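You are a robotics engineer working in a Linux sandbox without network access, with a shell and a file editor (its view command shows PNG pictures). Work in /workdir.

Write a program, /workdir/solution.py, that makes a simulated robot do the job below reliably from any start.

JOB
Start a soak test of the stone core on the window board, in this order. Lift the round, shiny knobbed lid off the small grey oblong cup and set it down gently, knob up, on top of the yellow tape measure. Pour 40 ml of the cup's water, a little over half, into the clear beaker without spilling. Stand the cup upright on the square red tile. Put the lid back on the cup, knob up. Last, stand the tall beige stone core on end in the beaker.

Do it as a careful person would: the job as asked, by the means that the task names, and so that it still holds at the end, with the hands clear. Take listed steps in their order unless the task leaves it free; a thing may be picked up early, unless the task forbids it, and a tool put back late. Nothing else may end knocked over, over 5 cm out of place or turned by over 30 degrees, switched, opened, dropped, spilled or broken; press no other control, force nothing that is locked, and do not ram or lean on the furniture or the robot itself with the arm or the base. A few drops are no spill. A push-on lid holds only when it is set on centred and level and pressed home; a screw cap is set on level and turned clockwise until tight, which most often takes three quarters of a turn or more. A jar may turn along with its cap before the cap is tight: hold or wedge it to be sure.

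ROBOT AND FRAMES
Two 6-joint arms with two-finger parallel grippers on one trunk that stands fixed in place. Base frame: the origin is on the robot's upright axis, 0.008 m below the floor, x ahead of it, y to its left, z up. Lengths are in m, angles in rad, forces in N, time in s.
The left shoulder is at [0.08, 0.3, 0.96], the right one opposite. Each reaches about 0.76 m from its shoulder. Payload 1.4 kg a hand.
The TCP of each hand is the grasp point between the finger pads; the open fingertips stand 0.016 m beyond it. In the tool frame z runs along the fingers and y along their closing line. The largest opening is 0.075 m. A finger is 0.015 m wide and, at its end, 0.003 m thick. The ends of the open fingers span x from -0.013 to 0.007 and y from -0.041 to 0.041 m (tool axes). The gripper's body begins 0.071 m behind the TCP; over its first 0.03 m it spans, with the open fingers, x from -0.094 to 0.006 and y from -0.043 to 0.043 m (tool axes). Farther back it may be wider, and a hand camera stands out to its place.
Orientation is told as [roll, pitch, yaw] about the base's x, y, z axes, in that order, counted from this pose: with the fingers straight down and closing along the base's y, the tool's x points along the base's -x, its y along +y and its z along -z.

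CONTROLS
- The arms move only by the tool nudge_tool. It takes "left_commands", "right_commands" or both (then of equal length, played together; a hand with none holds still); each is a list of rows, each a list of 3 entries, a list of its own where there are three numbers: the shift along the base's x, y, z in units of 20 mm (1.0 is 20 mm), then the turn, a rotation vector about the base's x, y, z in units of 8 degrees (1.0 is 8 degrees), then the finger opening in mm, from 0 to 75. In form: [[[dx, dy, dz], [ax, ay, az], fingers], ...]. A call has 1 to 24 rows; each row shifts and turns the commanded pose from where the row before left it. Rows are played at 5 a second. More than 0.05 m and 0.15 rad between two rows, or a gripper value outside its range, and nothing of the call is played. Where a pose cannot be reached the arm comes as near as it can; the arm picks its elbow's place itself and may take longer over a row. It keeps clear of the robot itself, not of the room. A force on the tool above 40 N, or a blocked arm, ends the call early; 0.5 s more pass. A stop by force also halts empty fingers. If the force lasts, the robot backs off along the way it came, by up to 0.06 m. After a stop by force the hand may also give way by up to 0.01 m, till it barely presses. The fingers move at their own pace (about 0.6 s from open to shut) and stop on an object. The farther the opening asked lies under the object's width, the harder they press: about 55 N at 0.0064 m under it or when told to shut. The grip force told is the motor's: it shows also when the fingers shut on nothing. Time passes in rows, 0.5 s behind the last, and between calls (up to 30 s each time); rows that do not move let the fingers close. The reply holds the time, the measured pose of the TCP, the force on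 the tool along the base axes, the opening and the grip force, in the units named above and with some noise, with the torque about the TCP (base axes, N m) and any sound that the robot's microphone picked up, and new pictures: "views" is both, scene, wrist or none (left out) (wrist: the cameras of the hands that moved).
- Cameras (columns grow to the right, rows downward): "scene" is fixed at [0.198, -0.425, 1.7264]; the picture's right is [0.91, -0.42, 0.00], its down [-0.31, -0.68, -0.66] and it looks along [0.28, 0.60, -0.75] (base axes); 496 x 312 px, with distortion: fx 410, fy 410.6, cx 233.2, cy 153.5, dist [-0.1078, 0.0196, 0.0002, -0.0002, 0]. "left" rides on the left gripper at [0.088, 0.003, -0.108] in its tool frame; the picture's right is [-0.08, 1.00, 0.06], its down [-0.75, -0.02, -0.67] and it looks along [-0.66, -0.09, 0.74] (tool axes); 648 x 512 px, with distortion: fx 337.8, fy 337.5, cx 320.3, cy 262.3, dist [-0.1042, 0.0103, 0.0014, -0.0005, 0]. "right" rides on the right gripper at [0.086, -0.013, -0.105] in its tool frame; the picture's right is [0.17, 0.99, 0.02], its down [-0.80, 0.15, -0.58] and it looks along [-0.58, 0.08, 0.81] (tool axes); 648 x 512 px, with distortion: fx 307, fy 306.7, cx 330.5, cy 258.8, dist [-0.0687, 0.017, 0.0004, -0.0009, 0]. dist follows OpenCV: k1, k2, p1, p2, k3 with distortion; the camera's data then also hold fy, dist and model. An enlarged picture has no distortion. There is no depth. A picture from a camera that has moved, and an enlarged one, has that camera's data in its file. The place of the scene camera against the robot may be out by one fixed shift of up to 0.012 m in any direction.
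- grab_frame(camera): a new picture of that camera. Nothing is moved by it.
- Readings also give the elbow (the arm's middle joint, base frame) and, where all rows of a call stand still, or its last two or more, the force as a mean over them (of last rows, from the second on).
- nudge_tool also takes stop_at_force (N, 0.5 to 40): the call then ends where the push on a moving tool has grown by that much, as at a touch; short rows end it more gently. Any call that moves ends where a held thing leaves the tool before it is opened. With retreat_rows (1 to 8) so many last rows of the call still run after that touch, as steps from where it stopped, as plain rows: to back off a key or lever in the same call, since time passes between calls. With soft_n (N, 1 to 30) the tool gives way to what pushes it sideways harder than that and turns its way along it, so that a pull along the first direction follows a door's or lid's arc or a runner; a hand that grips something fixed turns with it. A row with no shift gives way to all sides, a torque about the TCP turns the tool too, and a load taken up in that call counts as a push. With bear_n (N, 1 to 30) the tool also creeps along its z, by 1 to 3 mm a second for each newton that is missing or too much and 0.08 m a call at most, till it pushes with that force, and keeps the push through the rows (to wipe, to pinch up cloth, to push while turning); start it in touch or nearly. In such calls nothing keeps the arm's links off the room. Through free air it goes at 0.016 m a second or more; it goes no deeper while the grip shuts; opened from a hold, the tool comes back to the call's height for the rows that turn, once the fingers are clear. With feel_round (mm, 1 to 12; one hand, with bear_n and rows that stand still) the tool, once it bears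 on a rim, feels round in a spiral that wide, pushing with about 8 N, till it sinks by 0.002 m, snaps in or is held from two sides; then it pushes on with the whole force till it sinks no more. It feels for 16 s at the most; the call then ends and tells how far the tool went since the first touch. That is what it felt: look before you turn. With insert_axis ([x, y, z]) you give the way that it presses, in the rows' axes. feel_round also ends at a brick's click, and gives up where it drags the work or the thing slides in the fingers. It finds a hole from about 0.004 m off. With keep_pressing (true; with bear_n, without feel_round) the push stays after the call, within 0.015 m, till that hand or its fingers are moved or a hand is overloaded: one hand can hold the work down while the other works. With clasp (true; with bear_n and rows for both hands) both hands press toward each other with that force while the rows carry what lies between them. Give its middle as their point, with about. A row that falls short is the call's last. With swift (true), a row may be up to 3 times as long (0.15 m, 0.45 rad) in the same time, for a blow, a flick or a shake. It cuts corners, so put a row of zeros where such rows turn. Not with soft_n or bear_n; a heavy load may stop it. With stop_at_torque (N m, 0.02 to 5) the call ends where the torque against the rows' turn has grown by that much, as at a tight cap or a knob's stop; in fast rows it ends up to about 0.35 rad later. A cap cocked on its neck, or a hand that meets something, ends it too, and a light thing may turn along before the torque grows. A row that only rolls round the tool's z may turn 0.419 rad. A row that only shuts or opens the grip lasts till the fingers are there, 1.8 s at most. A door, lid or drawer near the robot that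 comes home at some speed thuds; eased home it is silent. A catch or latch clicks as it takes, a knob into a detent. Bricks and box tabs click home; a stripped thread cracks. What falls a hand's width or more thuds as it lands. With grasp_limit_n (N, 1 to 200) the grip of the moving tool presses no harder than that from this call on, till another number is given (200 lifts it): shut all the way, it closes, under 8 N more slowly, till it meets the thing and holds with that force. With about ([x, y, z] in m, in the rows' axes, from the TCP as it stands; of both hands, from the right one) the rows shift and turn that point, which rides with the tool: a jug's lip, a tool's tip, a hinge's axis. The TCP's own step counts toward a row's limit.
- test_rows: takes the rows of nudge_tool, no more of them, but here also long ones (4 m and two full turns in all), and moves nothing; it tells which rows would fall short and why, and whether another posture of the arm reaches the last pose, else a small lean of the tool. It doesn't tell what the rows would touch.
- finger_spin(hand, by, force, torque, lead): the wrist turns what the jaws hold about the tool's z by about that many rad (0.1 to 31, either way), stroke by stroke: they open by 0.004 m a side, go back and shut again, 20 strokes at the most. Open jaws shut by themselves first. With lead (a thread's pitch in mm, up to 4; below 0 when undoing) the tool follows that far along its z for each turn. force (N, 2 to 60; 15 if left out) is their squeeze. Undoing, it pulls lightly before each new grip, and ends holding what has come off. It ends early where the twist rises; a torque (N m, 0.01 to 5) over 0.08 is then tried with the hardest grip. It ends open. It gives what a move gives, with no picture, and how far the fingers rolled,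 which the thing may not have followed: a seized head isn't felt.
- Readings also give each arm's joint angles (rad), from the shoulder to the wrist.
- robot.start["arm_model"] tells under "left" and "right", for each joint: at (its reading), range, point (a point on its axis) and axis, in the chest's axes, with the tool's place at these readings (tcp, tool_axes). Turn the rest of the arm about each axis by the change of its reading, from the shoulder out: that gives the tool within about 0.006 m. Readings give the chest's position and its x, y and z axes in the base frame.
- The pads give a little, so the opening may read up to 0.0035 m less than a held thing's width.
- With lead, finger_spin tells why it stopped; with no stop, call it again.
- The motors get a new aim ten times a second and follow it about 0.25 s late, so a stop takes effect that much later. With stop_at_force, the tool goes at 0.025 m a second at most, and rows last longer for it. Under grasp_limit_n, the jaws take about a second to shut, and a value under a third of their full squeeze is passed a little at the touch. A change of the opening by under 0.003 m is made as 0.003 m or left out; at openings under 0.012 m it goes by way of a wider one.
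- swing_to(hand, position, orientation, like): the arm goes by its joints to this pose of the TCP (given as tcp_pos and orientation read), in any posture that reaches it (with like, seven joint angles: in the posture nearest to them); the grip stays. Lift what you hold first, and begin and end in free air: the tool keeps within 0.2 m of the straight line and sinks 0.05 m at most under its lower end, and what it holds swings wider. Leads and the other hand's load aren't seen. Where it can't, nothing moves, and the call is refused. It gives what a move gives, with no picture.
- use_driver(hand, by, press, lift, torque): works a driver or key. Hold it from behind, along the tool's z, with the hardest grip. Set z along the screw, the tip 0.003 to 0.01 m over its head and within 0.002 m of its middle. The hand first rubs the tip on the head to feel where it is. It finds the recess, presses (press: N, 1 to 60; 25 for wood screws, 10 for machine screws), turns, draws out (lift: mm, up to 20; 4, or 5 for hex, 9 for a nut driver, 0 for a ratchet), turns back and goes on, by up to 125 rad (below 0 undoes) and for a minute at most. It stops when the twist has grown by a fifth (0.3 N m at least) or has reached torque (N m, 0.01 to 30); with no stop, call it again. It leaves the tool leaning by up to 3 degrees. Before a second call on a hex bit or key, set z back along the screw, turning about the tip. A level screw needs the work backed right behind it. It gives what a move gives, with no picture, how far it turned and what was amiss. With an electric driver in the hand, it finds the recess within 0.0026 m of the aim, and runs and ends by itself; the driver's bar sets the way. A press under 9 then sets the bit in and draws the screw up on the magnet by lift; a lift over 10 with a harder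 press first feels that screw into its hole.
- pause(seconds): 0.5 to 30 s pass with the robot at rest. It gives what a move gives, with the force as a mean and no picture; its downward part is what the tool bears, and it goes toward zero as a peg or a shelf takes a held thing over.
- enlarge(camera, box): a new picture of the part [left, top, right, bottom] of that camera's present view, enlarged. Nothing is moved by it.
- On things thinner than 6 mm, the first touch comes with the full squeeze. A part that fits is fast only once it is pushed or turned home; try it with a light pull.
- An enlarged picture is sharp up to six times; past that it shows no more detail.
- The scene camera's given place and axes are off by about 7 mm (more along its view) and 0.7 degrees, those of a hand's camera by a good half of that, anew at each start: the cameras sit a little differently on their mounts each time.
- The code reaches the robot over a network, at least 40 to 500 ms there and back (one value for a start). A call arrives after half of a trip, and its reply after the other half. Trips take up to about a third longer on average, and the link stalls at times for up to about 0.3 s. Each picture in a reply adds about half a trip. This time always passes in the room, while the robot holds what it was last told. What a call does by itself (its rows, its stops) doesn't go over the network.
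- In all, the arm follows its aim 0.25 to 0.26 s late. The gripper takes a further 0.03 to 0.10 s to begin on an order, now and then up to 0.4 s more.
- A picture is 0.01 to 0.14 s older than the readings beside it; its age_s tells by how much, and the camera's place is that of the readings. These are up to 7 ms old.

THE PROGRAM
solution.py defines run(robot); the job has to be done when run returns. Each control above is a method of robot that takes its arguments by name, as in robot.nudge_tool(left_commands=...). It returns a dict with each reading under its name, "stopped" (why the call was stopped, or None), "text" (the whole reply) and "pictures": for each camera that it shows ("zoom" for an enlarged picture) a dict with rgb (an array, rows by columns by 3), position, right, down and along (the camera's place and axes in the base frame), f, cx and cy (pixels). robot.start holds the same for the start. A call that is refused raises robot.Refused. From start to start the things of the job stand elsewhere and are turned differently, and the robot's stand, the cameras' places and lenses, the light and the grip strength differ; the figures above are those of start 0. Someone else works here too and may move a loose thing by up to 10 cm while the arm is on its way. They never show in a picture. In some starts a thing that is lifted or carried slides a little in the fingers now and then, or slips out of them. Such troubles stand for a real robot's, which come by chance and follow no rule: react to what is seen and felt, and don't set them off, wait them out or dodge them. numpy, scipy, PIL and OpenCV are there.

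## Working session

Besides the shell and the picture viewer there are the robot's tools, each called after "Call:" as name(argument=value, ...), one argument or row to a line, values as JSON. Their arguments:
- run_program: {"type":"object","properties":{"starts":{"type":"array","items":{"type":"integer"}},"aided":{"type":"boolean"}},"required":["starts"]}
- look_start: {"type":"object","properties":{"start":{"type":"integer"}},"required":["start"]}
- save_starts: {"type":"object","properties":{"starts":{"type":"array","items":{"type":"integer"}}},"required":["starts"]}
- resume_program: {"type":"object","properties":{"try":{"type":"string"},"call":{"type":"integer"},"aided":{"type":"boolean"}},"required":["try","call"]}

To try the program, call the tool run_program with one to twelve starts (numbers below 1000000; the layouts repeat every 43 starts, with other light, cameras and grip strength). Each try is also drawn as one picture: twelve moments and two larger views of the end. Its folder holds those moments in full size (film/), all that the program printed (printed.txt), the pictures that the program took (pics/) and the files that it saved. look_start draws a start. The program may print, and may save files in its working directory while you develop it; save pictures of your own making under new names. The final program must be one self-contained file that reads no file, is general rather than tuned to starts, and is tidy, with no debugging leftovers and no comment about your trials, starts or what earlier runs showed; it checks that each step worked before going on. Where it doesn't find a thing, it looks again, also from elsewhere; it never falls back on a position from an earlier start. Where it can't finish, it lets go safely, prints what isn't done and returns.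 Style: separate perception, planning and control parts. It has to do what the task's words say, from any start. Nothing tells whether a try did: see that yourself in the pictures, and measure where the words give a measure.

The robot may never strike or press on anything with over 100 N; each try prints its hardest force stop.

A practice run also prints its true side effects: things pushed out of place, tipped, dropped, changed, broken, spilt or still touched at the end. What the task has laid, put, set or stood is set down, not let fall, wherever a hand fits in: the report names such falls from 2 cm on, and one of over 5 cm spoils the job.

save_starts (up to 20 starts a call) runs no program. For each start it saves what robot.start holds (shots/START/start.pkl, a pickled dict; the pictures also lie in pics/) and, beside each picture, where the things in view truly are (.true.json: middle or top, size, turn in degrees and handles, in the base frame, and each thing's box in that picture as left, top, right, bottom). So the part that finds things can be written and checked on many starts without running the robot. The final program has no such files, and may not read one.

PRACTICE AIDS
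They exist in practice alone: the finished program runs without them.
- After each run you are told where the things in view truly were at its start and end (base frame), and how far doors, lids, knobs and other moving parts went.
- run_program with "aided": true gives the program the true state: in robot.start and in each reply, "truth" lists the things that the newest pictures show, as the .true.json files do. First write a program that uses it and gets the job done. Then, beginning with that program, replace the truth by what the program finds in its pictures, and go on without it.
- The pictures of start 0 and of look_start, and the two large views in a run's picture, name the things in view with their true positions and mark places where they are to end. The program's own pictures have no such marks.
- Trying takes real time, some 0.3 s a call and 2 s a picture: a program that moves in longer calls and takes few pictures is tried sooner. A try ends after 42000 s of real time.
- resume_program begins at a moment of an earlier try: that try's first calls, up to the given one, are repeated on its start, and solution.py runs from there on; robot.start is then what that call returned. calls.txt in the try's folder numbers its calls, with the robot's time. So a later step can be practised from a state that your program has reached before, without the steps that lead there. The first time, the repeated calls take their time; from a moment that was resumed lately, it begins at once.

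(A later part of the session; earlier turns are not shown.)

```bash
cd /workdir && cat src/50_planning.py
```

```text
# ======================================================================================
# Planning
# ======================================================================================

SPINS = pose(rotation=about(2, np.arange(0, 360, 10) * DEG))
STAND_OFF, LIFT = 0.07, 0.025
NO_CARGO = np.zeros((0, 3))
# How far the water stands under the cup's lip before and after a pour, and how high over it
# when a very small pour and a whole dose are cut off.
FREEBOARD, LAST_HEADS = 0.005, (0.0027, 0.0038)


def backed(tools, distance=STAND_OFF):
    """Tool poses drawn back along their fingers."""
    return shifted(tools, -distance * tools[..., :3, 2])


def cheapest(options):
    return min(options, key=lambda option: option.cost)


def same_poses(thing):
    """The poses in which a thing looks just as it stands."""
    return thing.pose @ SPINS[::1 if thing.shape.round else len(SPINS) // 2]


def turned_like(thing, frame):
    """Of the poses in which a thing looks as it stands, the one that is turned like a frame."""
    frames = same_poses(thing)
    return frames[(frames[:, :3, 0] @ frame[:3, 0]).argmax()]


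def squared(grip, grasp):
    """A thing's pose in the tool frame, once the fingers have shut on it near a grasp."""
    off = grip @ grasp
    return pose(off[:3, 3] * [1, 0, 1], about(1, np.arctan2(-off[2, 0], off[0, 0]))) @ inv(grasp)


@dataclass
class Grasps:
    """The tool's poses in a thing's frame, and their costs, for gripping a width with a force."""
    tools: np.ndarray
    costs: np.ndarray
    width: float
    force: float

    @property
    def opening(self):
        """How wide the fingers open for them."""
        return self.width + 0.014

    @classmethod
    def by_knob(cls):
        pitch = np.arange(20, 66, 5)
        tools = backed(pose(0.022 * UP, aimed(pitch * DEG, 0)), 0.009)
        return cls(tools, ((pitch - 35) / 20)**2, 0.019, 40)

    @classmethod
    def across_cup(cls):
        pitch, offset, height = grid(np.arange(10, 71, 10), [-0.02, -0.003, 0.014], [0.056, 0.064])
        lever = offset - (0.071 - height) * np.tan(pitch * DEG)
        costs = ((pitch - 40) / 50)**2 + (lever / 0.025)**2 + 50 * (height - 0.056)
        return cls(pose(np.c_[offset, 0 * offset, height], aimed(pitch * DEG, 0)), costs, 0.06, 45)

    @classmethod
    def by_cup_wall(cls):
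        """For moving the cup out of a place where the hand has no room around it."""
        pitch, heading, end = grid([30, 40, 50], [0, np.pi], [0, 1])
        walls = pose(rotation=about(2, end * np.pi / 2)) @ pose(
            [0, 0.0282, 0.068] + np.outer(end, [0, 0.02, 0]), about(0, -HOLLOW.SLOPE))
        tools = walls @ pose(rotation=aimed(pitch * DEG, heading))
        return cls(tools, 4 + ((pitch - 35) / 30)**2, 0.003, 45)

    @classmethod
    def across_core(cls):
        pitch, height = grid(np.arange(30, 91, 10), [0.116, 0.128])
        costs = ((pitch - 50) / 50)**2 + (height - 0.116) / 0.04
        return cls(pose(np.outer(height, UP), aimed(pitch * DEG, 0)), costs, 0.056, 60)

    @classmethod
    def by_core_middle(cls):
        """For standing the core up when it has fallen over."""
        pitch = np.arange(55, 106, 5)
        return cls(pose(0.075 * UP, aimed(pitch * DEG, 0)), ((pitch - 70) / 30)**2, 0.056, 60)


GRASPS = {LID: [Grasps.by_knob()], CORE: [Grasps.across_core()],
          CUP: [Grasps.across_cup(), Grasps.by_cup_wall()]}


def pouring(beaker, side, heading, veer, tilt):
    """The cup's poses with its lip over the beaker, as low as the beaker's rim lets it be.

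    It is tilted toward a side of its own, which points to a heading; that veers as it tilts.
    """
    side, heading, tilt = np.broadcast_arrays(side, heading + veer * (1 - tilt), tilt)
    rotation = about(2, heading) @ about(1, tilt) @ about(2, -side)
    lip = HOLLOW.rim[(about(2, side)[..., 0] @ HOLLOW.rim.T).argmax(-1)]
    frames = pose(beaker.top + 0.007 * about(2, heading)[..., 0], rotation) @ pose(-lip)
    points = apply(frames, np.linspace(lip, lip * [0.93, 0.88, 0], 12, axis=-2)) - beaker.top
    outside = np.maximum(norm(points[..., :2], axis=-1) - 0.045, 0)
    return shifted(frames, UP * (0.009 - (points[..., 2] + outside).min(-1, keepdims=True)))


def pouring_tilts(volume, keep, side):
    """The cup's tilt in each row of a pour: from the brink to full flow, a while there, back."""
    ready, done = (HOLLOW.tilt_for(water, side, -FREEBOARD) for water in (volume, keep))
    flowing = HOLLOW.tilt_for(keep, side, np.interp(volume - keep, (0, DOSE), LAST_HEADS))
    return np.interp(range(25), [0, 12, 20, 24], [ready, flowing, flowing, done])


@dataclass
class Hold:
    """A thing's pose, the tool's pose in the thing's frame, and what that choice costs."""
    frame: np.ndarray
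    grasp: np.ndarray
    cost: float


class Planner:
    """Weighs poses and ways for a hand and its cargo, among all but the thing that it handles."""

    def __init__(self, arm, scene, thing, opening, cargo=NO_CARGO):
        self.linkage, self.blocks = arm.errors.linkage, arm.blocks
        self.board, self.laden = scene.board, len(cargo) > 0
        column = self.linkage.base + np.r_[ring(-0.3, 0.06, count=12), ring(0.1, 0.06, count=12)]
        other_arm = AT_REST * [1, -np.sign(self.linkage.base[1]), 1]
        self.obstacles = [*scene.obstacles(thing), *map(Solid, (other_arm, DECK, column))]
        stalk = np.linspace(arm.mount[:3, 3], MOTOR.mean(0), 5)
        self.points = np.vstack([*both_fingers(np.r_[FINGER, skin(FINGER, 0.03)], opening),
                                 skin(PALM, 0.04), MOTOR, stalk, apply(arm.mount, CAMERA), cargo])
        self.radii = np.r_[np.zeros(len(self.points) + len(KNUCKLE)), [ARM_RADIUS] * 4]

    def _clearance(self, tools, joints):
        _, places, axes = self.linkage.forward(joints)
        _, elbow, wrist, swivel = np.moveaxis(places, -2, 0)
        x, y = axes[..., 4, :], axes[..., 3, :]
        knuckle = apply(pose(swivel, np.stack([x, y, np.cross(x, y)], -1)), KNUCKLE)
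        links = np.stack([swivel, wrist, (3 * wrist + elbow) / 4, (wrist + elbow) / 2], -2)
        points = np.float32(np.concatenate([apply(tools, self.points), knuckle, links], -2))
        return np.stack([(solid.distance(points, 0.08) - self.radii).min(-1)
                         for solid in self.obstacles], -1)

    def _overhangs(self, tools):
        """Whether the cargo would miss the board if it fell."""
        return self.laden & ~self.board.covers(tools[..., :3, 3], 0.04)

    def _blocked(self, joints):
        """How often the arm was held up near each path."""
        return sum((norm(joints - block, axis=-1) < 0.25).any(-1) for block in self.blocks)

    def costs(self, paths, extra=0.0, most=12):
        """What each path costs in closeness to joint limits and obstacles; inf if it won't do.

        Only the most promising paths are tested for obstacles, more only if none of these do.
        """
        joints, spare = self.linkage.inverse(paths)
        spare = spare.min(-1)
        strain = np.where(spare > 0.02, extra + (0.08 / np.maximum(spare, 0.02))**2, np.inf)
        strain += 0.1 * (joints[..., 4:]**2).sum(-1).mean(-1) + 5 * self._blocked(joints)
        costs, order = np.full(len(paths), np.inf), np.argsort(strain)[:np.isfinite(strain).sum()]
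        for first in range(0, len(order), most):
            some = order[first:first + most]
            if strain[some[0]] > costs.min() - 0.5 * first / most:
                break
            room = self._clearance(paths[some], joints[some]).min(-2)
            crowding = ((0.016 / np.maximum(room, 0.004))**2 - 0.16).sum(-1)
            costs[some] = np.where(room.min(-1) > 0.004, strain[some] + crowding, np.inf)
        return costs

    def allows(self, path):
        """Whether a path is just about within reach and clear."""
        joints, spare = self.linkage.inverse(path)
        return spare.min() > 0 and self._clearance(path, joints).min() > 0.001

    def hold(self, frames, choices, extra=0.0, rise=LIFT):
        """The best of a thing's poses and of its grasps, for taking it up or setting it down."""
        tools = (frames[:, None] @ choices).reshape(-1, 4, 4)
        stations = [backed(tools), backed(tools, STAND_OFF / 2), tools, shifted(tools, UP * rise)]
        costs = self.costs(np.stack(stations, 1), np.tile(extra, len(frames)))
        frame, grasp = divmod(costs.argmin(), len(choices))
        return Hold(frames[frame], choices[grasp], costs.min())

    def pour(self, beaker, grasp):
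        """The side, heading and veer for pouring with a grasp, and the cost."""
        ways = np.column_stack(grid(np.array([-58, -45, -32, 32, 45, 58]) * DEG,
                                    np.arange(0, 360, 20) * DEG, [-0.7, 0, 0.7]))
        frames = pouring(beaker, *ways.T[..., None], np.array([0, 20, 35, 45, 55, 69]) * DEG)
        costs = self.costs(frames @ grasp, abs(abs(ways[:, 0]) - 45 * DEG))
        return ways[costs.argmin()], costs.min()

    def route(self, start, goal):
        """A clear path: direct, or lifted, drawn in and turned into line with the arm."""
        reach = max(norm((end[:3, 3] - self.linkage.base)[:2]) for end in (start, goal))
        radii = {0.17, *(max(reach - pull, 0.21) for pull in (0, 0.05, 0.12, 0.22, 1))}
        paths = np.array([self._detour(start, goal, *how) for how in product(
            (-1, 0, 0.03, 0.06, 0.1, 0.15), radii, (0, 0.7))])
        steps = norm(np.diff(paths[..., :3, 3], axis=1, prepend=paths[:, :1, :3, 3]), axis=2)
        joints, spares = self.linkage.inverse(paths)
        efforts = ((steps * (1 + self._overhangs(paths))).sum(1) + self._blocked(joints)
                   + 0.05 * abs(np.diff(joints, axis=1)).sum((1, 2)))
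        efforts[spares.min(1) < min(0.02, *spares[0, [0, -1]]) - 0.01] = np.inf
        best, least = None, np.inf
        for k in np.argsort(efforts):
            if efforts[k] >= least:
                break
            room = self._clearance(paths[k], joints[k])
            cost = efforts[k] + self._risk(room, steps[k].cumsum()[:, None])
            if cost < least:
                best, least = paths[k], cost
        if best is None:
            raise Trouble("there is no clear way for the hand")
        return best

    def _detour(self, start, goal, lift, radius, ease):
        def drawn_in(end):
            out = (end[:3, 3] - base) * [1, 1, 0]
            shift = UP * max(height - end[2, 3], 0) + out * min(radius / norm(out) - 1, 0)
            return nudged(end, np.r_[shift, UP * ease * np.arcsin(end[:3, 1] @ out / norm(out))])

        base, height = self.linkage.base, max(start[2, 3], goal[2, 3]) + lift
        first, second = drawn_in(start), drawn_in(goal)
        return np.vstack([line(start, first, count=8), arc(first, second, base),
                          line(second, goal, count=8)])

    @staticmethod
    def _risk(room, run):
        """A path has to have room, less so near its ends if these are tight."""
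        wanted = np.minimum(np.minimum(room[0] + run / 5, room[-1] + (run[-1] - run) / 5), 0.027)
        if (room < np.minimum(np.minimum(room[0], room[-1]) - 0.004, 0.005)).any():
            return np.inf
        return (np.maximum(wanted - room, 0).max(0)**2).sum() / 0.02**2

    def outlook(self, tools, shown, near):
        """Of poses that show these shares of something, a good one close to a pose."""
        away = step_between(near, tools)
        extra = (8 * norm(away[:, :3], axis=1) + norm(away[:, 3:], axis=1) + self._overhangs(tools)
                 + np.interp(shown, [0.3, 0.6, 1], [15, 1.6, 0], left=np.inf))
        costs = self.costs(tools[:, None], extra / 3)
        if np.isinf(costs.min()):
            raise NoOutlook("there is no place to look from")
        return tools[costs.argmin()]


def viewpoints(arm, target, laden):
    """Tool poses with a target before the camera; a laden hand tilts no more than it has to."""
    headings = bearing(target - arm.errors.linkage.base) + np.arange(-45, 46, 15) * DEG
    if laden:
        rotation = arm.aim[:3, :3] @ about(1, max(115 * DEG - lean(arm.aim), 0))
        rotations = about(2, headings + np.pi / 2 - bearing(rotation[:, 1])) @ rotation
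    else:
        rotations = aimed(*grid(np.arange(10, 51, 8) * DEG, headings[1::2]))
    spots = grid([0.07, 0.04, 0.01, -0.03], np.linspace(-0.1, 0.1, 5), np.arange(0.03, 0.32, 0.04))
    return (pose(target, rotations)[:, None] @ pose(-np.column_stack(spots))).reshape(-1, 4, 4)


@dataclass
class Place:
    """Where a thing is to stand: on a base, or without one at a spot of the board."""
    base: Thing = None
    spot: np.ndarray = None
    inside: bool = False

    @property
    def point(self):
        if self.base is None:
            return self.spot[:3, 3]
        return self.base.foot + BEAKER_FLOOR * UP if self.inside else self.base.top

    @property
    def rise(self):
        """How high over it a thing has to arrive."""
        return 0.11 if self.inside else LIFT

    def holds(self, thing):
        """Whether a thing stands there, well within the edges of the base."""
        if self.base is None:
            return norm(thing.foot - self.point) < 0.02
        off = abs((thing.foot - self.point) @ self.base.pose[:3, :3])
        leeways = {CUP: (0.008, 0.0045), TILE: (0.02, 0.02), BEAKER: (0.025, 0.025)}
        leeway = leeways.get(self.base.shape, (0.011, 0.011))
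        return not thing.missing and (off < (*leeway, 0.006)).all()

    def frames(self, thing):
        """The poses that a thing may have there."""
        if self.base is None:
            return same_poses(replace(thing, pose=self.spot))
        return pose(self.point) @ SPINS


@dataclass
class Move:
    """An arm takes a thing with a hold, which is one of some grasps, to bring it to a place."""
    arm: object
    thing: Thing
    grasps: Grasps
    hold: Hold
    place: Place
    cost: float


class Tactics:
    """Chooses the arm and the grasp for a task, and a move that makes way for it if need be."""

    SECOND_ARM, DETOUR = 1.0, 3.0

    def __init__(self, scene, arms):
        self.scene, self.arms = scene, arms

    def next_move(self, thing, place, pour=False):
        """The move that brings a thing to a place, or the one that has to come before it."""
        core = self.scene.core
        uses = {arm: self._uses(arm, thing, place, pour) + k * self.SECOND_ARM
                for k, arm in enumerate(self.arms)}
        fair = min(costs.min() for costs in uses.values()) + self.DETOUR + 1
        best = self._first_move(thing, place, uses, fair)
        if best.cost > fair + self.DETOUR and thing is not core:
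            with core.supposed(shifted(core.pose, -UP)):
                freed = self._first_move(thing, place, uses, fair)

            def afterwards():
                planner, hold = self._planner(freed.arm, thing, freed.grasps), freed.hold
                if norm(core.foot - freed.place.point) < 0.1:
                    return np.inf
                return freed.cost + planner.hold(hold.frame[None], hold.grasp[None]).cost

            if freed.cost + self.DETOUR < best.cost:
                best = cheapest([best, *self._detours(core, afterwards)])
        if np.isinf(best.cost):
            raise NoPlan(f"no hand can bring the {thing.name} to its place")
        return best

    def parking(self, hand):
        """A free spot close by where a hand can set down what it holds."""
        def cost(place, crowding):
            hold = planner.hold(place.frames(thing), inv(hand.grip)[None])
            return hold.cost + crowding + 10 * norm(place.point - thing.foot)

        thing = hand.held
        planner = self._planner(hand, thing, hand.grasps)
        spots = self._free_spots(thing)
        if not spots:
            raise Trouble(f"there is no free spot for the {thing.name}")
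        return min(spots, key=lambda spot: cost(*spot))[0]

    def _first_move(self, thing, place, uses, fair):
        """The thing goes to its place at once if that costs little, else maybe by a free spot."""
        def direct():
            frames = same_poses(thing)
            holds = {arm: self._planner(arm, thing, grasps).hold(frames, grasps.tools, use)
                     for arm, use in uses.items()}
            return cheapest(Move(arm, thing, grasps, hold, place, hold.cost)
                            for arm, hold in holds.items())

        grasps = GRASPS[thing.shape][0]
        moves = [] if thing.lying else [direct()]
        if not any(move.cost < fair for move in moves):
            moves += self._detours(thing, lambda: direct().cost)
        return cheapest(moves)

    def _planner(self, arm, thing, grasps, cargo=NO_CARGO):
        return Planner(arm, self.scene, thing, grasps.opening, cargo)

    def _each_grasp(self, arm, thing, grasps, frames, rise=LIFT):
        planner = self._planner(arm, thing, grasps)
        return [planner.hold(frames, tool[None], cost, rise)
                for tool, cost in zip(grasps.tools, grasps.costs)]

    def _uses(self, arm, thing, place, pour):
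        """What each grasp costs once the thing is in the hand."""
        grasps = GRASPS[thing.shape][0]
        holds = self._each_grasp(arm, thing, grasps, place.frames(thing), place.rise)
        for hold in holds:
            if pour and np.isfinite(hold.cost):
                cargo = apply(inv(hold.grasp), thing.shape.skin)
                planner = self._planner(arm, thing, grasps, cargo)
                hold.cost += planner.pour(self.scene.beaker, hold.grasp)[1]
        return np.array([hold.cost for hold in holds])

    def _detours(self, thing, afterwards):
        """Moves of a thing to free spots, each with the cost of what follows."""
        spots = []
        for place, crowding in self._free_spots(thing):
            with thing.supposed(place.spot):
                spots.append((place, self.DETOUR + crowding + afterwards()))
        choices = [Grasps.by_core_middle()] if thing.lying else GRASPS[thing.shape]
        for arm, grasps in product(self.arms, choices):
            planner = self._planner(arm, thing, grasps)
            takes = self._each_grasp(arm, thing, grasps, same_poses(thing))
            for place, later in spots:
                costs = [take.cost + later for take in takes]
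                put = planner.hold(place.frames(thing), grasps.tools, costs)
                hold = next(take for take in takes if np.array_equal(take.grasp, put.grasp))
                yield Move(arm, thing, grasps, hold, place, put.cost)

    def _free_spots(self, thing):
        """Places on the bare board between the job's things, and how crowded each one is."""
        board = self.scene.board
        ends = [apply(inv(board.frame), each.foot)[1] for each in self.scene.things]
        own = np.clip(apply(inv(board.frame), thing.foot), [0.07, 0, 0], [0.2, 1, 0])
        others = grid(np.arange(0.07, 0.22, 0.02), np.arange(min(ends) + 0.05, max(ends), 0.02), 0)
        points = apply(board.frame, np.r_[[own], np.column_stack(others)])
        radius = norm(thing.shape.corners[:, :2], axis=1).max()
        room = np.min([solid.distance(points + 0.015 * UP, 0.12)
                       for solid in self.scene.obstacles(thing)[1:]], 0) - radius
        free = (room > 0.012) & board.covers(points, 0.055)
        chosen = [0] if free[0] else []
        for k in np.argsort(-room + 0.05 * norm(points - thing.foot, axis=1)):
            if free[k] and all(norm(points[k] - points[j]) > 0.05 for j in chosen):
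                chosen.append(k)
        headings = bearing(points - np.mean([arm.errors.linkage.base for arm in self.arms], 0))
        return [(Place(spot=pose(points[k], about(2, headings[k] + yaw))), (0.02 / room[k])**2)
                for k in chosen[:14] for yaw in ([0] if thing.shape.round else [-0.6, 0, 0.6])]
```

```bash
cd /workdir && cat src/70_arm.py src/75_hand.py
```

```text
# ======================================================================================
# Control: one arm
# ======================================================================================

BRISK, STEADY, SLOW, GENTLE = 0.18, 0.12, 0.06, 0.02
ROW_TIME = 0.2


class Arm:
    """Moves a hand to true poses, in spite of its soft joints and their friction."""

    # How far each joint sags under a load (rad per N m), and rests short of its command: always
    # (rad), and besides by a share of its sag.
    SOFTNESS = np.array([0.0125] * 3 + [0.1] * 3)
    LAG = np.array([0.004, 0.007, 0.008, 0.006, 0.0055, 0.004])
    DRAG = np.array([0, 0.12, 0.16, 0.05, 0.05, 0])
    LEVERS = np.array([0.2, 0.2, 0.2, 0.15, 0.15, 0.15])

    def __init__(self, robot, side):
        self.robot, self.side = robot, side
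        self.errors = ArmErrors(Linkage(robot.start, side))
        self.opening, self.load, self.lost = WIDE_OPEN, 0.0, False
        self.way, self.trim, self.blocks = np.zeros(6), np.zeros(6), []
        self._read(robot.start)
        self.command = self.aim = self.posture.tool
        self.mount = inv(self.posture.tool) @ camera_pose(robot.start["pictures"][side])
        self.view = View(robot.start["pictures"][side], self.errors, self.posture)

    @property
    def tool(self):
        """The tool's true pose."""
        return self.errors.true_tool(self.posture)

    def picture(self):
        """A new view from the hand's camera."""
        picture = self.robot.grab_frame(camera=self.side)["pictures"][self.side]
        self._note(camera_pose(picture) @ inv(self.mount), self.posture.opening)
        self.view = View(picture, self.errors, self.posture)
        return self.view

    def close_up(self, points):
        """An enlarged view of the part of the last picture that shows some points."""
        pixels = self.view.project(points)
        corners = np.clip([pixels.min(0) - 10, pixels.max(0) + 10], 0, self.view.lens.size - 1)
        reply = self.robot.enlarge(camera=self.side, box=corners.astype(int).ravel().tolist())
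        return View(reply["pictures"]["zoom"], self.errors, self.posture)

    def follow(self, path, speed):
        """Move along true tool poses, setting off and arriving softly."""
        path = np.r_[line(self.aim, path[0])[:-1], path]
        joints, steps = self._joints(path), step_between(path[:-1], path[1:])
        effort = np.max([norm(steps[:, :3], axis=1), 0.25 * norm(steps[:, 3:], axis=1),
                         (self.LEVERS * abs(np.diff(joints, axis=0))).max(1)], axis=0)
        run = np.r_[0, np.cumsum(effort + 1e-9)]
        rows = np.arange(int(np.ceil(run[-1] / speed / ROW_TIME)) + 2)
        pace = np.minimum(np.minimum(rows + 1, len(rows) - rows - 0.5), 3)
        marks = run[-1] * np.cumsum(pace) / pace.sum()
        self._play(np.column_stack([np.interp(marks, run, each) for each in joints.T]))

    def move(self, goal, speed=SLOW):
        """Move straight to a true tool pose."""
        self.follow(goal[None], speed)

    def swing(self, goal):
        """Swing round the arm's base to a true tool pose."""
        self.follow(arc(self.aim, goal, self.errors.linkage.base), BRISK)

    def fold(self, goal):
        """Make the hand narrow and draw it straight in, and only then swing it round to a pose."""
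        base = self.errors.linkage.base
        self.set_fingers(0.03)
        if self.aim[0, 3] > goal[0, 3] + 0.08:
            self.move(shifted(self.aim, [-0.04, 0, 0.01]))
        angle = bearing(self.aim[:3, 3] - base) - bearing(goal[:3, 3] - base)
        self.follow(arc(swung(goal, base, angle), goal, base), BRISK)

    def settle(self, goal, tolerance, point=(0, 0, 0)):
        """Work a point of the tool to where it belongs at a pose close by."""
        if norm(self.tool[:3, 3] - self.aim[:3, 3]) > 0.014:
            raise Trouble(f"something holds up the {self.side} hand")
        wanted = self._joints(goal)
        for _ in range(5):
            if norm(apply(self.tool, point) - apply(goal, point)) < tolerance:
                return
            miss = wanted - self._joints(self.tool)
            turning = (miss * self.way < 0) & (abs(miss) > 0.002)
            moved = wanted - self._joints(self.aim)
            self.trim = self.trim + np.where(turning, 0.3, 0.9) * (miss - moved)
            self.way, self.aim = np.where(turning, np.sign(miss), self.way), goal
            self._play([wanted])

    def set_fingers(self, opening, **options):
        """Open or shut the fingers, and wait for them."""
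        self.opening = opening
        self._send(self._holding_command()[None], **options)

    def bear(self, load):
        """Take up a load (kg) on the spot, or hand it over."""
        loads = np.linspace(self.load, load, 2 + int(abs(load - self.load) / 0.2))[1:]
        self.load = load
        self._play([self._joints(self.aim)] * len(loads), loads)

    def weigh(self):
        """Work out the load from how far the joints give."""
        joints = self.posture.joints
        given = joints - self.errors.nominal.inverse(self.command)[0] + self.LAG * self.way
        sag = self._sag(joints) - self.DRAG * abs(self._sag(joints)) * self.way
        self.load = max(given @ sag / (sag @ sag), 0)

    def _sag(self, joints):
        return self.SOFTNESS * self.errors.nominal.torques(joints, 1.0, np.zeros(4))

    def _joints(self, tools):
        return self.errors.linkage.inverse(tools)[0]

    def _read(self, reply):
        rotation = Rotation.from_euler("xyz", reply[self.side + "_orientation"]).as_matrix()
        self._note(pose(reply[self.side + "_tcp_pos"], rotation @ FINGERS_DOWN),
                   reply[self.side + "_opening"])

    def _note(self, tool, opening):
        joints = self.errors.nominal.inverse(tool)[0]
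        self.posture = Posture(tool, joints, opening, self.load, self.way)

    def _play(self, joints, loads=()):
        """Go through true joint angles, one set to a row."""
        commands, last = [], self._joints(self.aim)
        for angles, load in zip_longest(joints, loads, fillvalue=self.load):
            self.way = np.clip(self.way + (angles - last) / 0.002, -1, 1)
            self.trim, last = self.trim * np.exp(-norm(angles - last) / 0.3), angles
            sag = load * self._sag(angles)
            commands.append(angles - self.errors.offsets(angles, load, self.way) - sag
                            + (self.LAG + self.DRAG * abs(sag)) * self.way + self.trim)
        self.aim = self.errors.linkage.forward(last)[0]
        self._send(self.errors.nominal.forward(np.array(commands))[0])

    def _send(self, commands, **options):
        rows = []
        for step in step_between(np.r_[[self.command], commands[:-1]], commands):
            parts = 1 + int(max(norm(step[:3]) / 0.049, norm(step[3:]) / 0.147))
            rows += parts * [[(step[:3] / parts / 0.02).tolist(),
                              (step[3:] / parts / (8 * DEG)).tolist(), 1000 * self.opening]]
        self.command = commands[-1]
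        for first in range(0, len(rows), 24):
            reply = self.robot.nudge_tool(
                **{self.side + "_commands": rows[first:first + 24]}, **options)
            self._read(reply)
            self._check(reply)

    def _check(self, reply):
        """If a call was cut short, take up the arm's present pose as its aim."""
        stopped = reply["stopped"]
        if stopped or "out of reach" in reply["text"]:
            self.command = self.posture.tool if stopped else self._holding_command()
            self.aim, self.trim = self.tool, np.zeros(6)
            self.lost = "left the tool" in (stopped or "")
            if not self.lost:
                self.blocks.append(self.posture.joints)
            raise Trouble(f"the {self.side} arm stopped: {stopped or 'a pose was out of reach'}")

    def _holding_command(self):
        joints = self.posture.joints
        return self.errors.nominal.forward(joints - self.load * self._sag(joints))[0]
# ======================================================================================
# Control: looking, taking, pouring and setting down
# ======================================================================================

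def expect(thing, before):
    """Make sure that a thing still stands where it was."""
    if thing.missing or norm(thing.foot - before[:3, 3]) > 0.012:
        raise Trouble(f"the {thing.name} isn't where it was")


class Hand(Arm):
    """An arm at work on the board.

    The grip is the held thing's pose in the tool frame; slid is how far that has changed.
    """

    MOST_SLIDE, CALM_WATER = 0.012, 0.55

    def __init__(self, robot, side):
        super().__init__(robot, side)
        self.scene = self.held = self.grasps = self.grip = None
        self.slid, self.tours = 0.0, 0

    def planner(self, laden=True):
        cargo = apply(self.grip, self.held.shape.skin) if self.held and laden else NO_CARGO
        opening = max(self.opening, self.posture.opening)
        return Planner(self, self.scene, self.held, opening, cargo)

    def go(self, goal):
        """Go to a pose round whatever is in the way."""
        if norm(step_between(self.aim, goal)) > 1e-3:
            self.follow(self.planner().route(self.aim, goal), STEADY if self.held else BRISK)

    def look(self):
        """Take a picture and learn from it; gives the things that it showed."""
        view = self.picture()
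        self._feel_grip()
        if self.held:
            grip = seat(view, self.held, self.grip)
            if grip is None:
                self.slid += self.MOST_SLIDE
            else:
                self.slid += norm((inv(grip) - inv(self.grip))[:3, 3])
                self.grip = grip
            self.held.pose = view.tool @ self.grip
        return self.scene.update(view, self.held)

    def _feel_grip(self):
        thing = self.held
        if thing and (self.lost or self.posture.opening < self.grasps.width - 0.012):
            thing.pose, thing.missing = self.tool @ self.grip, True
            thing.foot[2] = self.scene.board.height
            self.held, self.load, self.lost = None, 0.0, False
            raise Trouble(f"the {thing.name} slipped out of the fingers")

    def _expect_firm(self):
        if self.slid >= self.MOST_SLIDE:
            raise BadGrip(f"the {self.held.name} has slid in the fingers")

    def face(self, thing, near, suits=None):
        """Go where the camera shows a thing, close to a pose; suits may rule out camera places."""
        tools = np.r_[[near], viewpoints(self, thing.middle, bool(self.held))]
        camera = self.view.carried_to(np.eye(4))
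        cargo = self.held.solids(self.grip) if self.held else []
        points = apply(thing.pose, thing.shape.corners)
        seen, eyes = camera.sees(apply(inv(tools), points), cargo), apply(tools, camera.eye)
        lifted = np.broadcast_to(points + 0.003 * UP, (*seen.shape, 3))
        for solid in self.scene.screens(thing, self.held, self.scene.lid):
            seen &= ~solid.hides(eyes[:, None], lifted)
        shown = seen.mean(1) * (suits(eyes) if suits else 1)
        for eye in thing.poor_eyes:
            shown *= np.where(norm(eyes - eye, axis=1) < 0.05, 0.5, 1)
        self.go(self.planner().outlook(tools, shown, near))

    def inspect(self, thing, near):
        """Look whether a thing still stands where it is thought to."""
        before = thing.pose
        self.face(thing, near)
        if thing not in self.look():
            thing.missing = True
        expect(thing, before)

    def search(self, thing, points):
        """Look for a missing thing at each of the points, each time from a new place."""
        for point in points:
            if thing.missing:
                thing.poor_eyes.append(self.view.eye)
                with suppress(Trouble):
                    self.face(replace(thing, pose=pose(point), shape=SEARCHED), self.aim)
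                    self.look()
        if thing.missing:
            raise (BadGrip if self.held else Trouble)(f"the {thing.name} can't be found")

    def measure_water(self, least=0.0):
        """Look into the standing cup; gives the volume of its water, once that lies calm."""
        cup, low = self.scene.cup, HOLLOW.waterline(0.008)

        def suits(eyes):
            shown = HOLLOW.shows(apply(inv(cup.pose), eyes)[:, None], low).mean(1)
            return np.minimum(shown / 0.35, 1)

        before = cup.pose
        self.face(cup, self.aim, suits)
        self.look()
        expect(cup, before)
        for _ in range(3):
            volume, clarity = gauge(self.close_up(apply(cup.pose, cup.shape.corners)), cup)
            if clarity > self.CALM_WATER:
                break
            self.robot.pause(seconds=2)
        if volume <= least or clarity < self.CALM_WATER - 0.1 * len(cup.poor_eyes):
            cup.poor_eyes.append(self.view.eye)
            raise Trouble("the water in the cup doesn't show")
        return volume

    def take(self, move):
        """Grasp a thing and lift it."""
        thing, hold, self.grasps = move.thing, move.hold, move.grasps

        def goal():
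            return turned_like(thing, hold.frame) @ hold.grasp

        self.opening = self.grasps.opening
        self.go(backed(goal()))
        if thing not in self.look() and not thing.missing:
            self.inspect(thing, self.aim)
            self.go(backed(goal()))
        expect(thing, hold.frame)
        approach = line(backed(goal(), STAND_OFF - 0.015), shifted(goal(), 0.001 * UP))
        if not Planner(self, self.scene, thing, self.opening).allows(approach):
            raise Trouble(f"there is no room for the hand at the {thing.name}")
        self.follow(approach, SLOW)
        self.look()
        expect(thing, hold.frame)
        self.settle(goal(), 0.0025)
        self.set_fingers(0.0, grasp_limit_n=self.grasps.force)
        if abs(self.posture.opening - self.grasps.width) > 0.005:
            raise Trouble(f"the fingers missed the {thing.name}")
        self.grip = squared(inv(self.tool) @ turned_like(thing, hold.frame), hold.grasp)
        self.held, self.slid, self.lost = thing, 0.0, False
        self._lift(high=move.place.base is not None)

    def _lift(self, high):
        thing, origin = self.held, Place(spot=self.held.pose)
        self.bear(thing.mass)
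        self.move(shifted(self.aim, LIFT * UP))
        self.weigh()
        self.look()
        if high and self.slid < self.MOST_SLIDE:
            self._rise()
            self.look()
        if self.slid >= self.MOST_SLIDE:
            self.put(origin)
            raise Trouble(f"the {thing.name} slid in the fingers")

    def _rise(self):
        """Lift the held thing straight up to the height at which it is carried."""
        low = self.scene.beaker.top[2] + 0.02 - (self.aim @ self.grip)[2, 3]
        self._toward(shifted(self.aim, max(low, 0) * UP))

    def _toward(self, goal):
        """Move straight toward a pose, as far as the arm reaches."""
        path = line(self.aim, goal)
        within_reach = np.cumprod(self.errors.linkage.inverse(path[1:])[1] > 0.03).sum()
        self.follow(path[:1 + within_reach], SLOW)

    def _expect_clear(self, cost, task):
        """Make sure that a task with the held thing can be done."""
        if np.isinf(cost):
            lost_sight = any(thing.missing for thing in self.scene.things)
            raise (Trouble if lost_sight else BadGrip)(f"the hand has no room to {task}")

    def put(self, place):
        """Set the held thing down softly, let go, and make sure that it stands there."""
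        thing, base = self.held, place.base
        hold = self.planner(False).hold(place.frames(thing), inv(self.grip)[None], rise=place.rise)
        self._expect_clear(hold.cost, f"set the {thing.name} down")

        def goal(rise):
            return pose(place.point + rise * UP, hold.frame[:3, :3]) @ inv(self.grip)

        if base:
            with suppress(NoOutlook):
                self.inspect(base, goal(place.rise + 0.015))
        self.go(goal(place.rise))
        for rise in (0.105, 0.065, 0.008) if place.inside else (0.007,):
            before = base and base.pose
            self.move(goal(rise))
            self.look()
            if base:
                expect(base, before)
                self.settle(goal(rise), 0.002, self.grip[:3, 3])
        self.move(goal(-0.003), GENTLE)
        self.let_go()
        self.inspect(thing, self.aim)
        if not place.holds(thing):
            raise Trouble(f"the {thing.name} doesn't stand well in its place")

    def let_go(self):
        """Hand the weight over to what is underneath, open the fingers and draw them back."""
        thing, self.held = self.held, None
        self.bear(0.0)
        thing.pose = self.tool @ self.grip
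        self.set_fingers(self.grasps.opening)
        self.move(backed(self.aim))

    def back_off(self):
        """After trouble, get clear of the things nearby."""
        with suppress(Trouble):
            self._feel_grip()
        if self.held:
            self._rise()
        else:
            if not self.opening:
                self.set_fingers(self.grasps.opening)
            self._toward(backed(self.aim))

    def pour(self, water, keep):
        """Tilt the cup over the beaker, so that it keeps only so much of its water.

        A slow trickle would run down the cup's outside, so the stream is cut off while it's full.
        """
        beaker = self.scene.beaker
        way, cost = self.planner().pour(beaker, inv(self.grip))
        self._expect_clear(cost, "tilt the cup over the beaker")

        def tools(tilts):
            return pouring(beaker, *way, tilts) @ inv(self.grip)

        self.inspect(beaker, tools(0))
        self._expect_firm()
        self.go(tools(0))
        before, tilts = beaker.pose, pouring_tilts(water.left, keep, way[0])
        approach = tools(np.linspace(0, tilts[0], 12))
        try:
            self.follow(approach, STEADY)
            self.look()
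            expect(beaker, before)
            self._expect_firm()
            self.settle(tools(tilts[0]), 0.004)
            water.left = None
            self._play(self._joints(tools(tilts[1:])))
        finally:
            if self.held and not self.lost:
                nearest = norm(step_between(self.aim, approach), axis=1).argmin()
                self.follow(approach[nearest::-1], STEADY)
```

```bash
cd /workdir && cat src/90_job.py; cat dev/build.py; cat dev/spy.py; cat dev/dry.py
```

```text
# ======================================================================================
# The job
# ======================================================================================

def station(x, y, z, pitch, heading, roll=0):
    """A tool pose, with its angles in degrees."""
    return pose([x, y, z], aimed(pitch * DEG, heading * DEG, roll * DEG))


# Where the hands rest, and the poses from which each first looks over the board.
RESTS = {"left": station(0.23, 0.43, 1.06, 25, 41), "right": station(0.2, -0.45, 1.06, 25, -51)}
TOURS = {
    "left": [station(0.30, 0.30, 1.08, 25, -5, -10), station(0.34, 0.18, 1.07, 30, -65, -60),
             station(0.39, 0.26, 1.17, 40, -5, -80), station(0.30, 0.20, 1.07, 30, 20, -30),
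             station(0.25, 0.13, 1.14, 35, -25, -20), station(0.37, 0.09, 1.08, 40, 20, 70),
             station(0.30, 0.28, 1.07, 30, 40, 70), station(0.38, 0.04, 1.08, 30, -40, 80)],
    "right": [station(0.22, -0.16, 1.1, 28, 45), station(0.34, -0.02, 1.1, 30, 25, -40),
              station(0.33, 0.0, 1.15, 36, 60, 10), station(0.36, -0.08, 1.09, 30, 75, 60)]}


@dataclass
class Water:
    """The cup's water at first and now; None where it has yet to be measured."""
    full: float = None
    left: float = None


class Job:
    """The steps in their order. A step that goes wrong is taken up again from how things stand."""

    TRIES = 8
    SHORTFALL = 3 * ML

    def __init__(self, robot):
        self.left, self.right = self.hands = [Hand(robot, side) for side in ("left", "right")]
        self.hand, self.scene, self.water = self.left, None, Water()
        self.mishaps = (Trouble, robot.Refused, ValueError)

    def run(self):
        steps = [(self.survey, "find the things"),
                 (self.lid_aside, "set the lid on the tape measure"),
                 (self.dose, "pour 40 ml into the beaker and stand the cup on the tile"),
                 (self.lid_back, "put the lid back on the cup"),
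                 (self.core_in, "stand the core in the beaker"),
                 (self.confirm, "check that all still stands in its place")]
        while steps and self.attempt(steps[0][0]):
            print("Done:", steps.pop(0)[1])
        self.attempt(self.withdraw)
        for _, words in steps:
            print("NOT done:", words)

    def attempt(self, step):
        for _ in range(self.TRIES):
            try:
                step()
                return True
            except self.mishaps as trouble:
                print("Trouble:", trouble)
                remedies = {BadGrip: self.set_aside, NoPlan: self.look_over}
                with suppress(*self.mishaps):
                    remedies.get(type(trouble), self.hand.back_off)()
        return False

    def survey(self):
        """Bring the hands up clear of the board, and look over it with the left one."""
        self.right.fold(RESTS["right"])
        if self.left.aim[2, 3] < 1:
            self.left.move(station(0.29, 0.3, 1.06, 18, 0), BRISK)
        views = self.tour(self.left)
        self.scene = self.left.scene = Scene(Board(views, 0.85))
        self.left.aim = self.left.tool
        self.scene.discover(views)
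        for view in views[::3]:
            self.scene.board.align(view, self.scene.screens())
        self.search()

    def lid_aside(self):
        self.bring(self.scene.lid, Place(self.scene.tape))

    def dose(self):
        """Pour, stand the cup on the tile, and check by the water that is left in it."""
        water = self.water
        pour = water.full is None or water.left is not None
        self.bring(self.scene.cup, Place(self.scene.tile), pour)
        water.left = self.measure_water()
        print(f"Poured {(water.full - water.left) / ML:.1f} ml of {water.full / ML:.1f} ml.")
        if water.full - water.left < DOSE - self.SHORTFALL:
            raise Trouble("too little water was poured")

    def lid_back(self):
        self.bring(self.scene.lid, Place(self.scene.cup))

    def core_in(self):
        self.bring(self.scene.core, Place(self.scene.beaker, inside=True))

    def confirm(self):
        """Look at the cup once more, and put right what has been moved meanwhile."""
        cup, on_tile = self.scene.cup, Place(self.scene.tile)
        self.search()
        if not self.hand.held:
            self.use(self.left)
            self.hand.inspect(cup, self.hand.aim)
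        if not on_tile.holds(cup):
            self.lid_aside()
            self.bring(cup, on_tile)
        self.lid_back()
        self.core_in()

    def bring(self, thing, place, pour=False):
        """Move a thing to its place, after any moves that have to make way for that."""
        self.search()
        for _ in range(4):
            if self.hand.held is not thing:
                self.set_aside()
                if place.holds(thing) and not pour:
                    return
                move = Tactics(self.scene, self.hands).next_move(thing, place, pour)
                if move.place is place and pour and self.water.full is None:
                    self.water.full = self.water.left = self.measure_water(1.3 * DOSE)
                self.use(move.arm)
                self.hand.take(move)
                if move.place is not place:
                    self.hand.put(move.place)
                    continue
            if pour:
                if self.water.full is None or self.hand.grasps is not GRASPS[CUP][0]:
                    raise BadGrip("the cup wasn't taken up for pouring")
                self.hand.pour(self.water, self.water.full - DOSE)
            self.hand.put(place)
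            return
        raise Trouble(f"the {thing.name} can't be got at")

    def measure_water(self, least=0.0):
        """The water in the cup, as this hand sees it, or else the other one."""
        with suppress(NoOutlook):
            return self.hand.measure_water(least)
        self.use(self.right if self.hand is self.left else self.left)
        return self.hand.measure_water(least)

    def set_aside(self):
        """Set down what the hand holds, on a free spot."""
        if self.hand.held:
            self.hand.put(Tactics(self.scene, self.hands).parking(self.hand))

    def use(self, hand):
        """Let the other hand rest, and get this one ready."""
        if hand is not self.hand:
            self.rest()
            self.hand = hand
        if hand.scene is None:
            views = self.tour(hand)
            screens = self.scene.screens()
            if not any(self.scene.board.align(view, screens, 80) for view in views):
                raise Trouble(f"the {hand.side} hand's camera doesn't show the board")
            for reach, view in product((25, 8), views):
                self.scene.board.align(view, screens, reach)
            hand.scene, hand.aim = self.scene, hand.tool

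    @staticmethod
    def tour(hand):
        """Views of the board from all round; those of a repeated tour are from other places."""
        views, base = [], hand.errors.nominal.base
        inward = hand.tours % 3 * -4 * DEG * np.sign(base[1])
        hand.opening, hand.tours = WIDE_OPEN, hand.tours + 1
        for goal in TOURS[hand.side]:
            hand.swing(swung(goal, base, inward))
            views.append(hand.picture())
        calibrate_mount(views)
        return views

    def look_over(self):
        """Look at each thing once more."""
        self.use(self.left)
        for thing in self.scene.things:
            with suppress(Trouble):
                self.hand.inspect(thing, self.hand.aim)

    def search(self):
        """Look for missing things: at their last place, and then ever farther from it."""
        board = self.scene.board
        spots = apply(board.frame, np.column_stack(grid(0.13, np.arange(0.2, 0.8, 0.11), 0)))
        for thing in self.scene.things:
            if thing.missing:
                self.use(self.hand if self.hand.held else self.left)
                points = np.r_[[[*thing.foot[:2], board.height]],
                               spots[np.argsort(norm(spots - thing.foot, axis=1))]]
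                self.hand.search(thing, points[board.covers(points)])

    def rest(self):
        if self.hand.scene:
            self.hand.go(RESTS[self.hand.side])
        else:
            self.hand.swing(RESTS[self.hand.side])

    def withdraw(self):
        """Empty the hand and get it clear; failing that, take things to be where last seen."""
        try:
            self.set_aside()
            self.rest()
        except Trouble:
            for thing in self.scene.things if self.scene else []:
                thing.missing = False
            raise


def run(robot):
    Job(robot).run()
import glob,sys
def build(extra=()):
    return '\n\n'.join(open(f).read().rstrip('\n')+'\n' for f in sorted(glob.glob('/workdir/src/*.py'))+list(extra))
if __name__=='__main__':
    open('/workdir/dev/sol.py','w').write(build())
    open('/workdir/solution.py','w').write(build(sys.argv[1:]))
import pickle as _pk, time as _tm, traceback as _tb
cv2.setNumThreads(1)
np.set_printoptions(precision=1,suppress=True,linewidth=220)
_LOG=open('trace.txt','w'); _REC=open('rec.pkl','wb'); _ST=dict(n=0,t=0,pic=0,truth={},job=None)
def _say(*a): print('[%d %.0fs]'%(_ST['n'],_ST['t']),*a,file=_LOG,flush=True)
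class _Spy:
    def __init__(s,robot): s.robot=robot; s.start=robot.start; s.Refused=robot.Refused; _pk.dump(('start',{},dict(robot.start)),_REC)
    def __getattr__(s,name):
        def call(**k):
            r=getattr(s.robot,name)(**k); _ST['n']+=1; _ST['t']=r.get('time_s',_ST['t']); _pk.dump((name,k,dict(r)),_REC); _REC.flush()
            for t in r.get('truth') or []:
                o=_ST['truth'].get(t['name']); _ST['truth'][t['name']]=t; j=_ST['job']
                held=[_N[h.held.name] for h in j.hands if h.held]
                if o and not o.get('held') and t['name'] not in held and norm(np.subtract(t['centre'],o['centre']))>.004: _say('!! TRUE MOVE',t['name'],o['centre'],t['centre'],t.get('tilt'))
                t['held']=t['name'] in held
            if r.get('stopped'): _say('!! STOPPED',r['stopped'],[l for l in r['text'].split('\n') if not l.startswith(('left','right','chest'))])
            elif 'leant' in r.get('text','') or 'out of reach' in r.get('text','') or 'sound' in r.get('text',''): _say('!! TEXT',[l for l in r['text'].split('\n') if not l.startswith(('left','right','chest'))])
            return r
        return call
_N={'lid':'plug','cup':'gauging cup','tape measure':'tape measure','core':'stone core','beaker':'test beaker','tile':'lifted quarry tile'}
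def _wrap(cls,name,after):
    f=getattr(cls,name)
    def g(self,*a,**k):
        r=f(self,*a,**k); after(self,r,*a,**k); return r
    setattr(cls,name,g)
def _announce(cls,name):
    f=getattr(cls,name)
    def g(self,*a,**k):
        _say('>>',getattr(self,'side',''),name,*[getattr(x,'thing',x).name for x in a if isinstance(x,(Thing,Move))],'cpu %.0f'%_tm.process_time())
        try: return f(self,*a,**k)
        except Trouble as e: _say('!! TROUBLE in',name,e); raise
    setattr(cls,name,g)
for _n in 'take put pour measure_water inspect back_off let_go'.split(): _announce(Hand,_n)
def _sent(self,r,c,**k):
    e=step_between(self.aim,self.tool); q=self.errors.nominal.inverse(self.command)[0]
    _say('   mv',self.side[0],len(c),'at',np.int32(self.aim[:3,3]*1000),'err',e[:3]*1000,e[3:]/DEG,'open %.1f'%(1000*self.posture.opening))
    _pk.dump(('joints',dict(side=self.side,n=len(c),cmd=q,read=self.posture.joints,way=self.way,trim=self.trim,load=self.load,t=_ST['t']),{}),_REC)
_wrap(Arm,'_send',_sent)
_FITS=[]
_wrap(OutlineFitter,'fit',lambda self,r,frame:_FITS.append((self.outline,r,frame)))
def _looked(self,seen):
    o=[]
    H=[x for x in _FITS if self.held and x[0]==self.held.shape.outline]
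    if len(H)>1: b=max(H,key=lambda x:x[1].merit); _FITS[:len(H)]=[H[0]]+[(b[0],b[1],H[0][2])]*(b is not H[0])
    for ol,f,fr in _FITS:
        for t in self.scene.things:
            if ol==t.shape.outline and f.shown>.2: o.append('%s%s %d/%d %s%s'%('H:' if t is self.held else '+' if t in seen else '?' if t.missing else '.',t.name[:4],100*f.shown,100*f.support,(f.pose-fr)[:3,3]*1000,step_between(fr,f.pose)[3:]/DEG if t is self.held else ''))
    _FITS.clear(); _say('   look',*o)
    if _ST['truth']:
        o=[]
        for t in seen+[self.held]*bool(self.held):
            T=_ST['truth'].get(_N[t.name])
            if T: o.append('%s %s%s'%(t.name[:4],np.int32(np.round(((t.foot+t.top)/2-T['centre'])*1000)),' tilt %.1f/%d'%(lean(t.pose)/DEG,T['tilt']) if t is self.held else ''))
        _say('     vs truth',*o)
_wrap(Hand,'look',_looked)
_al=Board.align
def _align(self,view,*a):
    t=view.tool; ok=_al(self,view,*a); e=step_between(t,view.tool)
    if not ok or norm(e[:3])>.0007: _say('     align',ok,e[:3]*1000,e[3:]/DEG)
    return ok
Board.align=_align
_wrap(Tactics,'next_move',lambda self,m,*a:_say('== move',m.arm.side,m.thing.name,'to',m.place.base.name if m.place.base else 'spot','pitch %.0f cost %.1f'%(180-lean(m.hold.grasp)/DEG,m.cost)))
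_wrap(Hand,'measure_water',lambda self,v,*a:_say('== water %.1f'%(v/ML)))
def run(robot):
    try:
        _ST['job']=j=Job(_Spy(robot)); j.run()
    except Exception: _say(_tb.format_exc()); print(_tb.format_exc()[-500:])
    _say('end cpu %.0f'%_tm.process_time())
def _dry(self,water,keep):
    beaker=self.scene.beaker
    way,cost=self.planner().pour(beaker,inv(self.grip)); _say('== dry pour',way/DEG,cost)
    if np.isinf(cost): raise BadGrip('no pour')
    t=pouring(beaker,*way,0)@inv(self.grip); self.inspect(beaker,t); self._expect_firm(); self.go(t); self.look(); water.left=None; water.full+=DOSE
Hand.pour=_dry
```

```bash
cd /workdir && python3 dev/build.py dev/spy.py dev/dry.py && python3 -c "import ast;ast.parse(open('solution.py').read())"; df -h /workdir | tail -1; du -sh runs
```

```text
/dev/vda        252G   11G   71G  13% /
6.0G	runs
```

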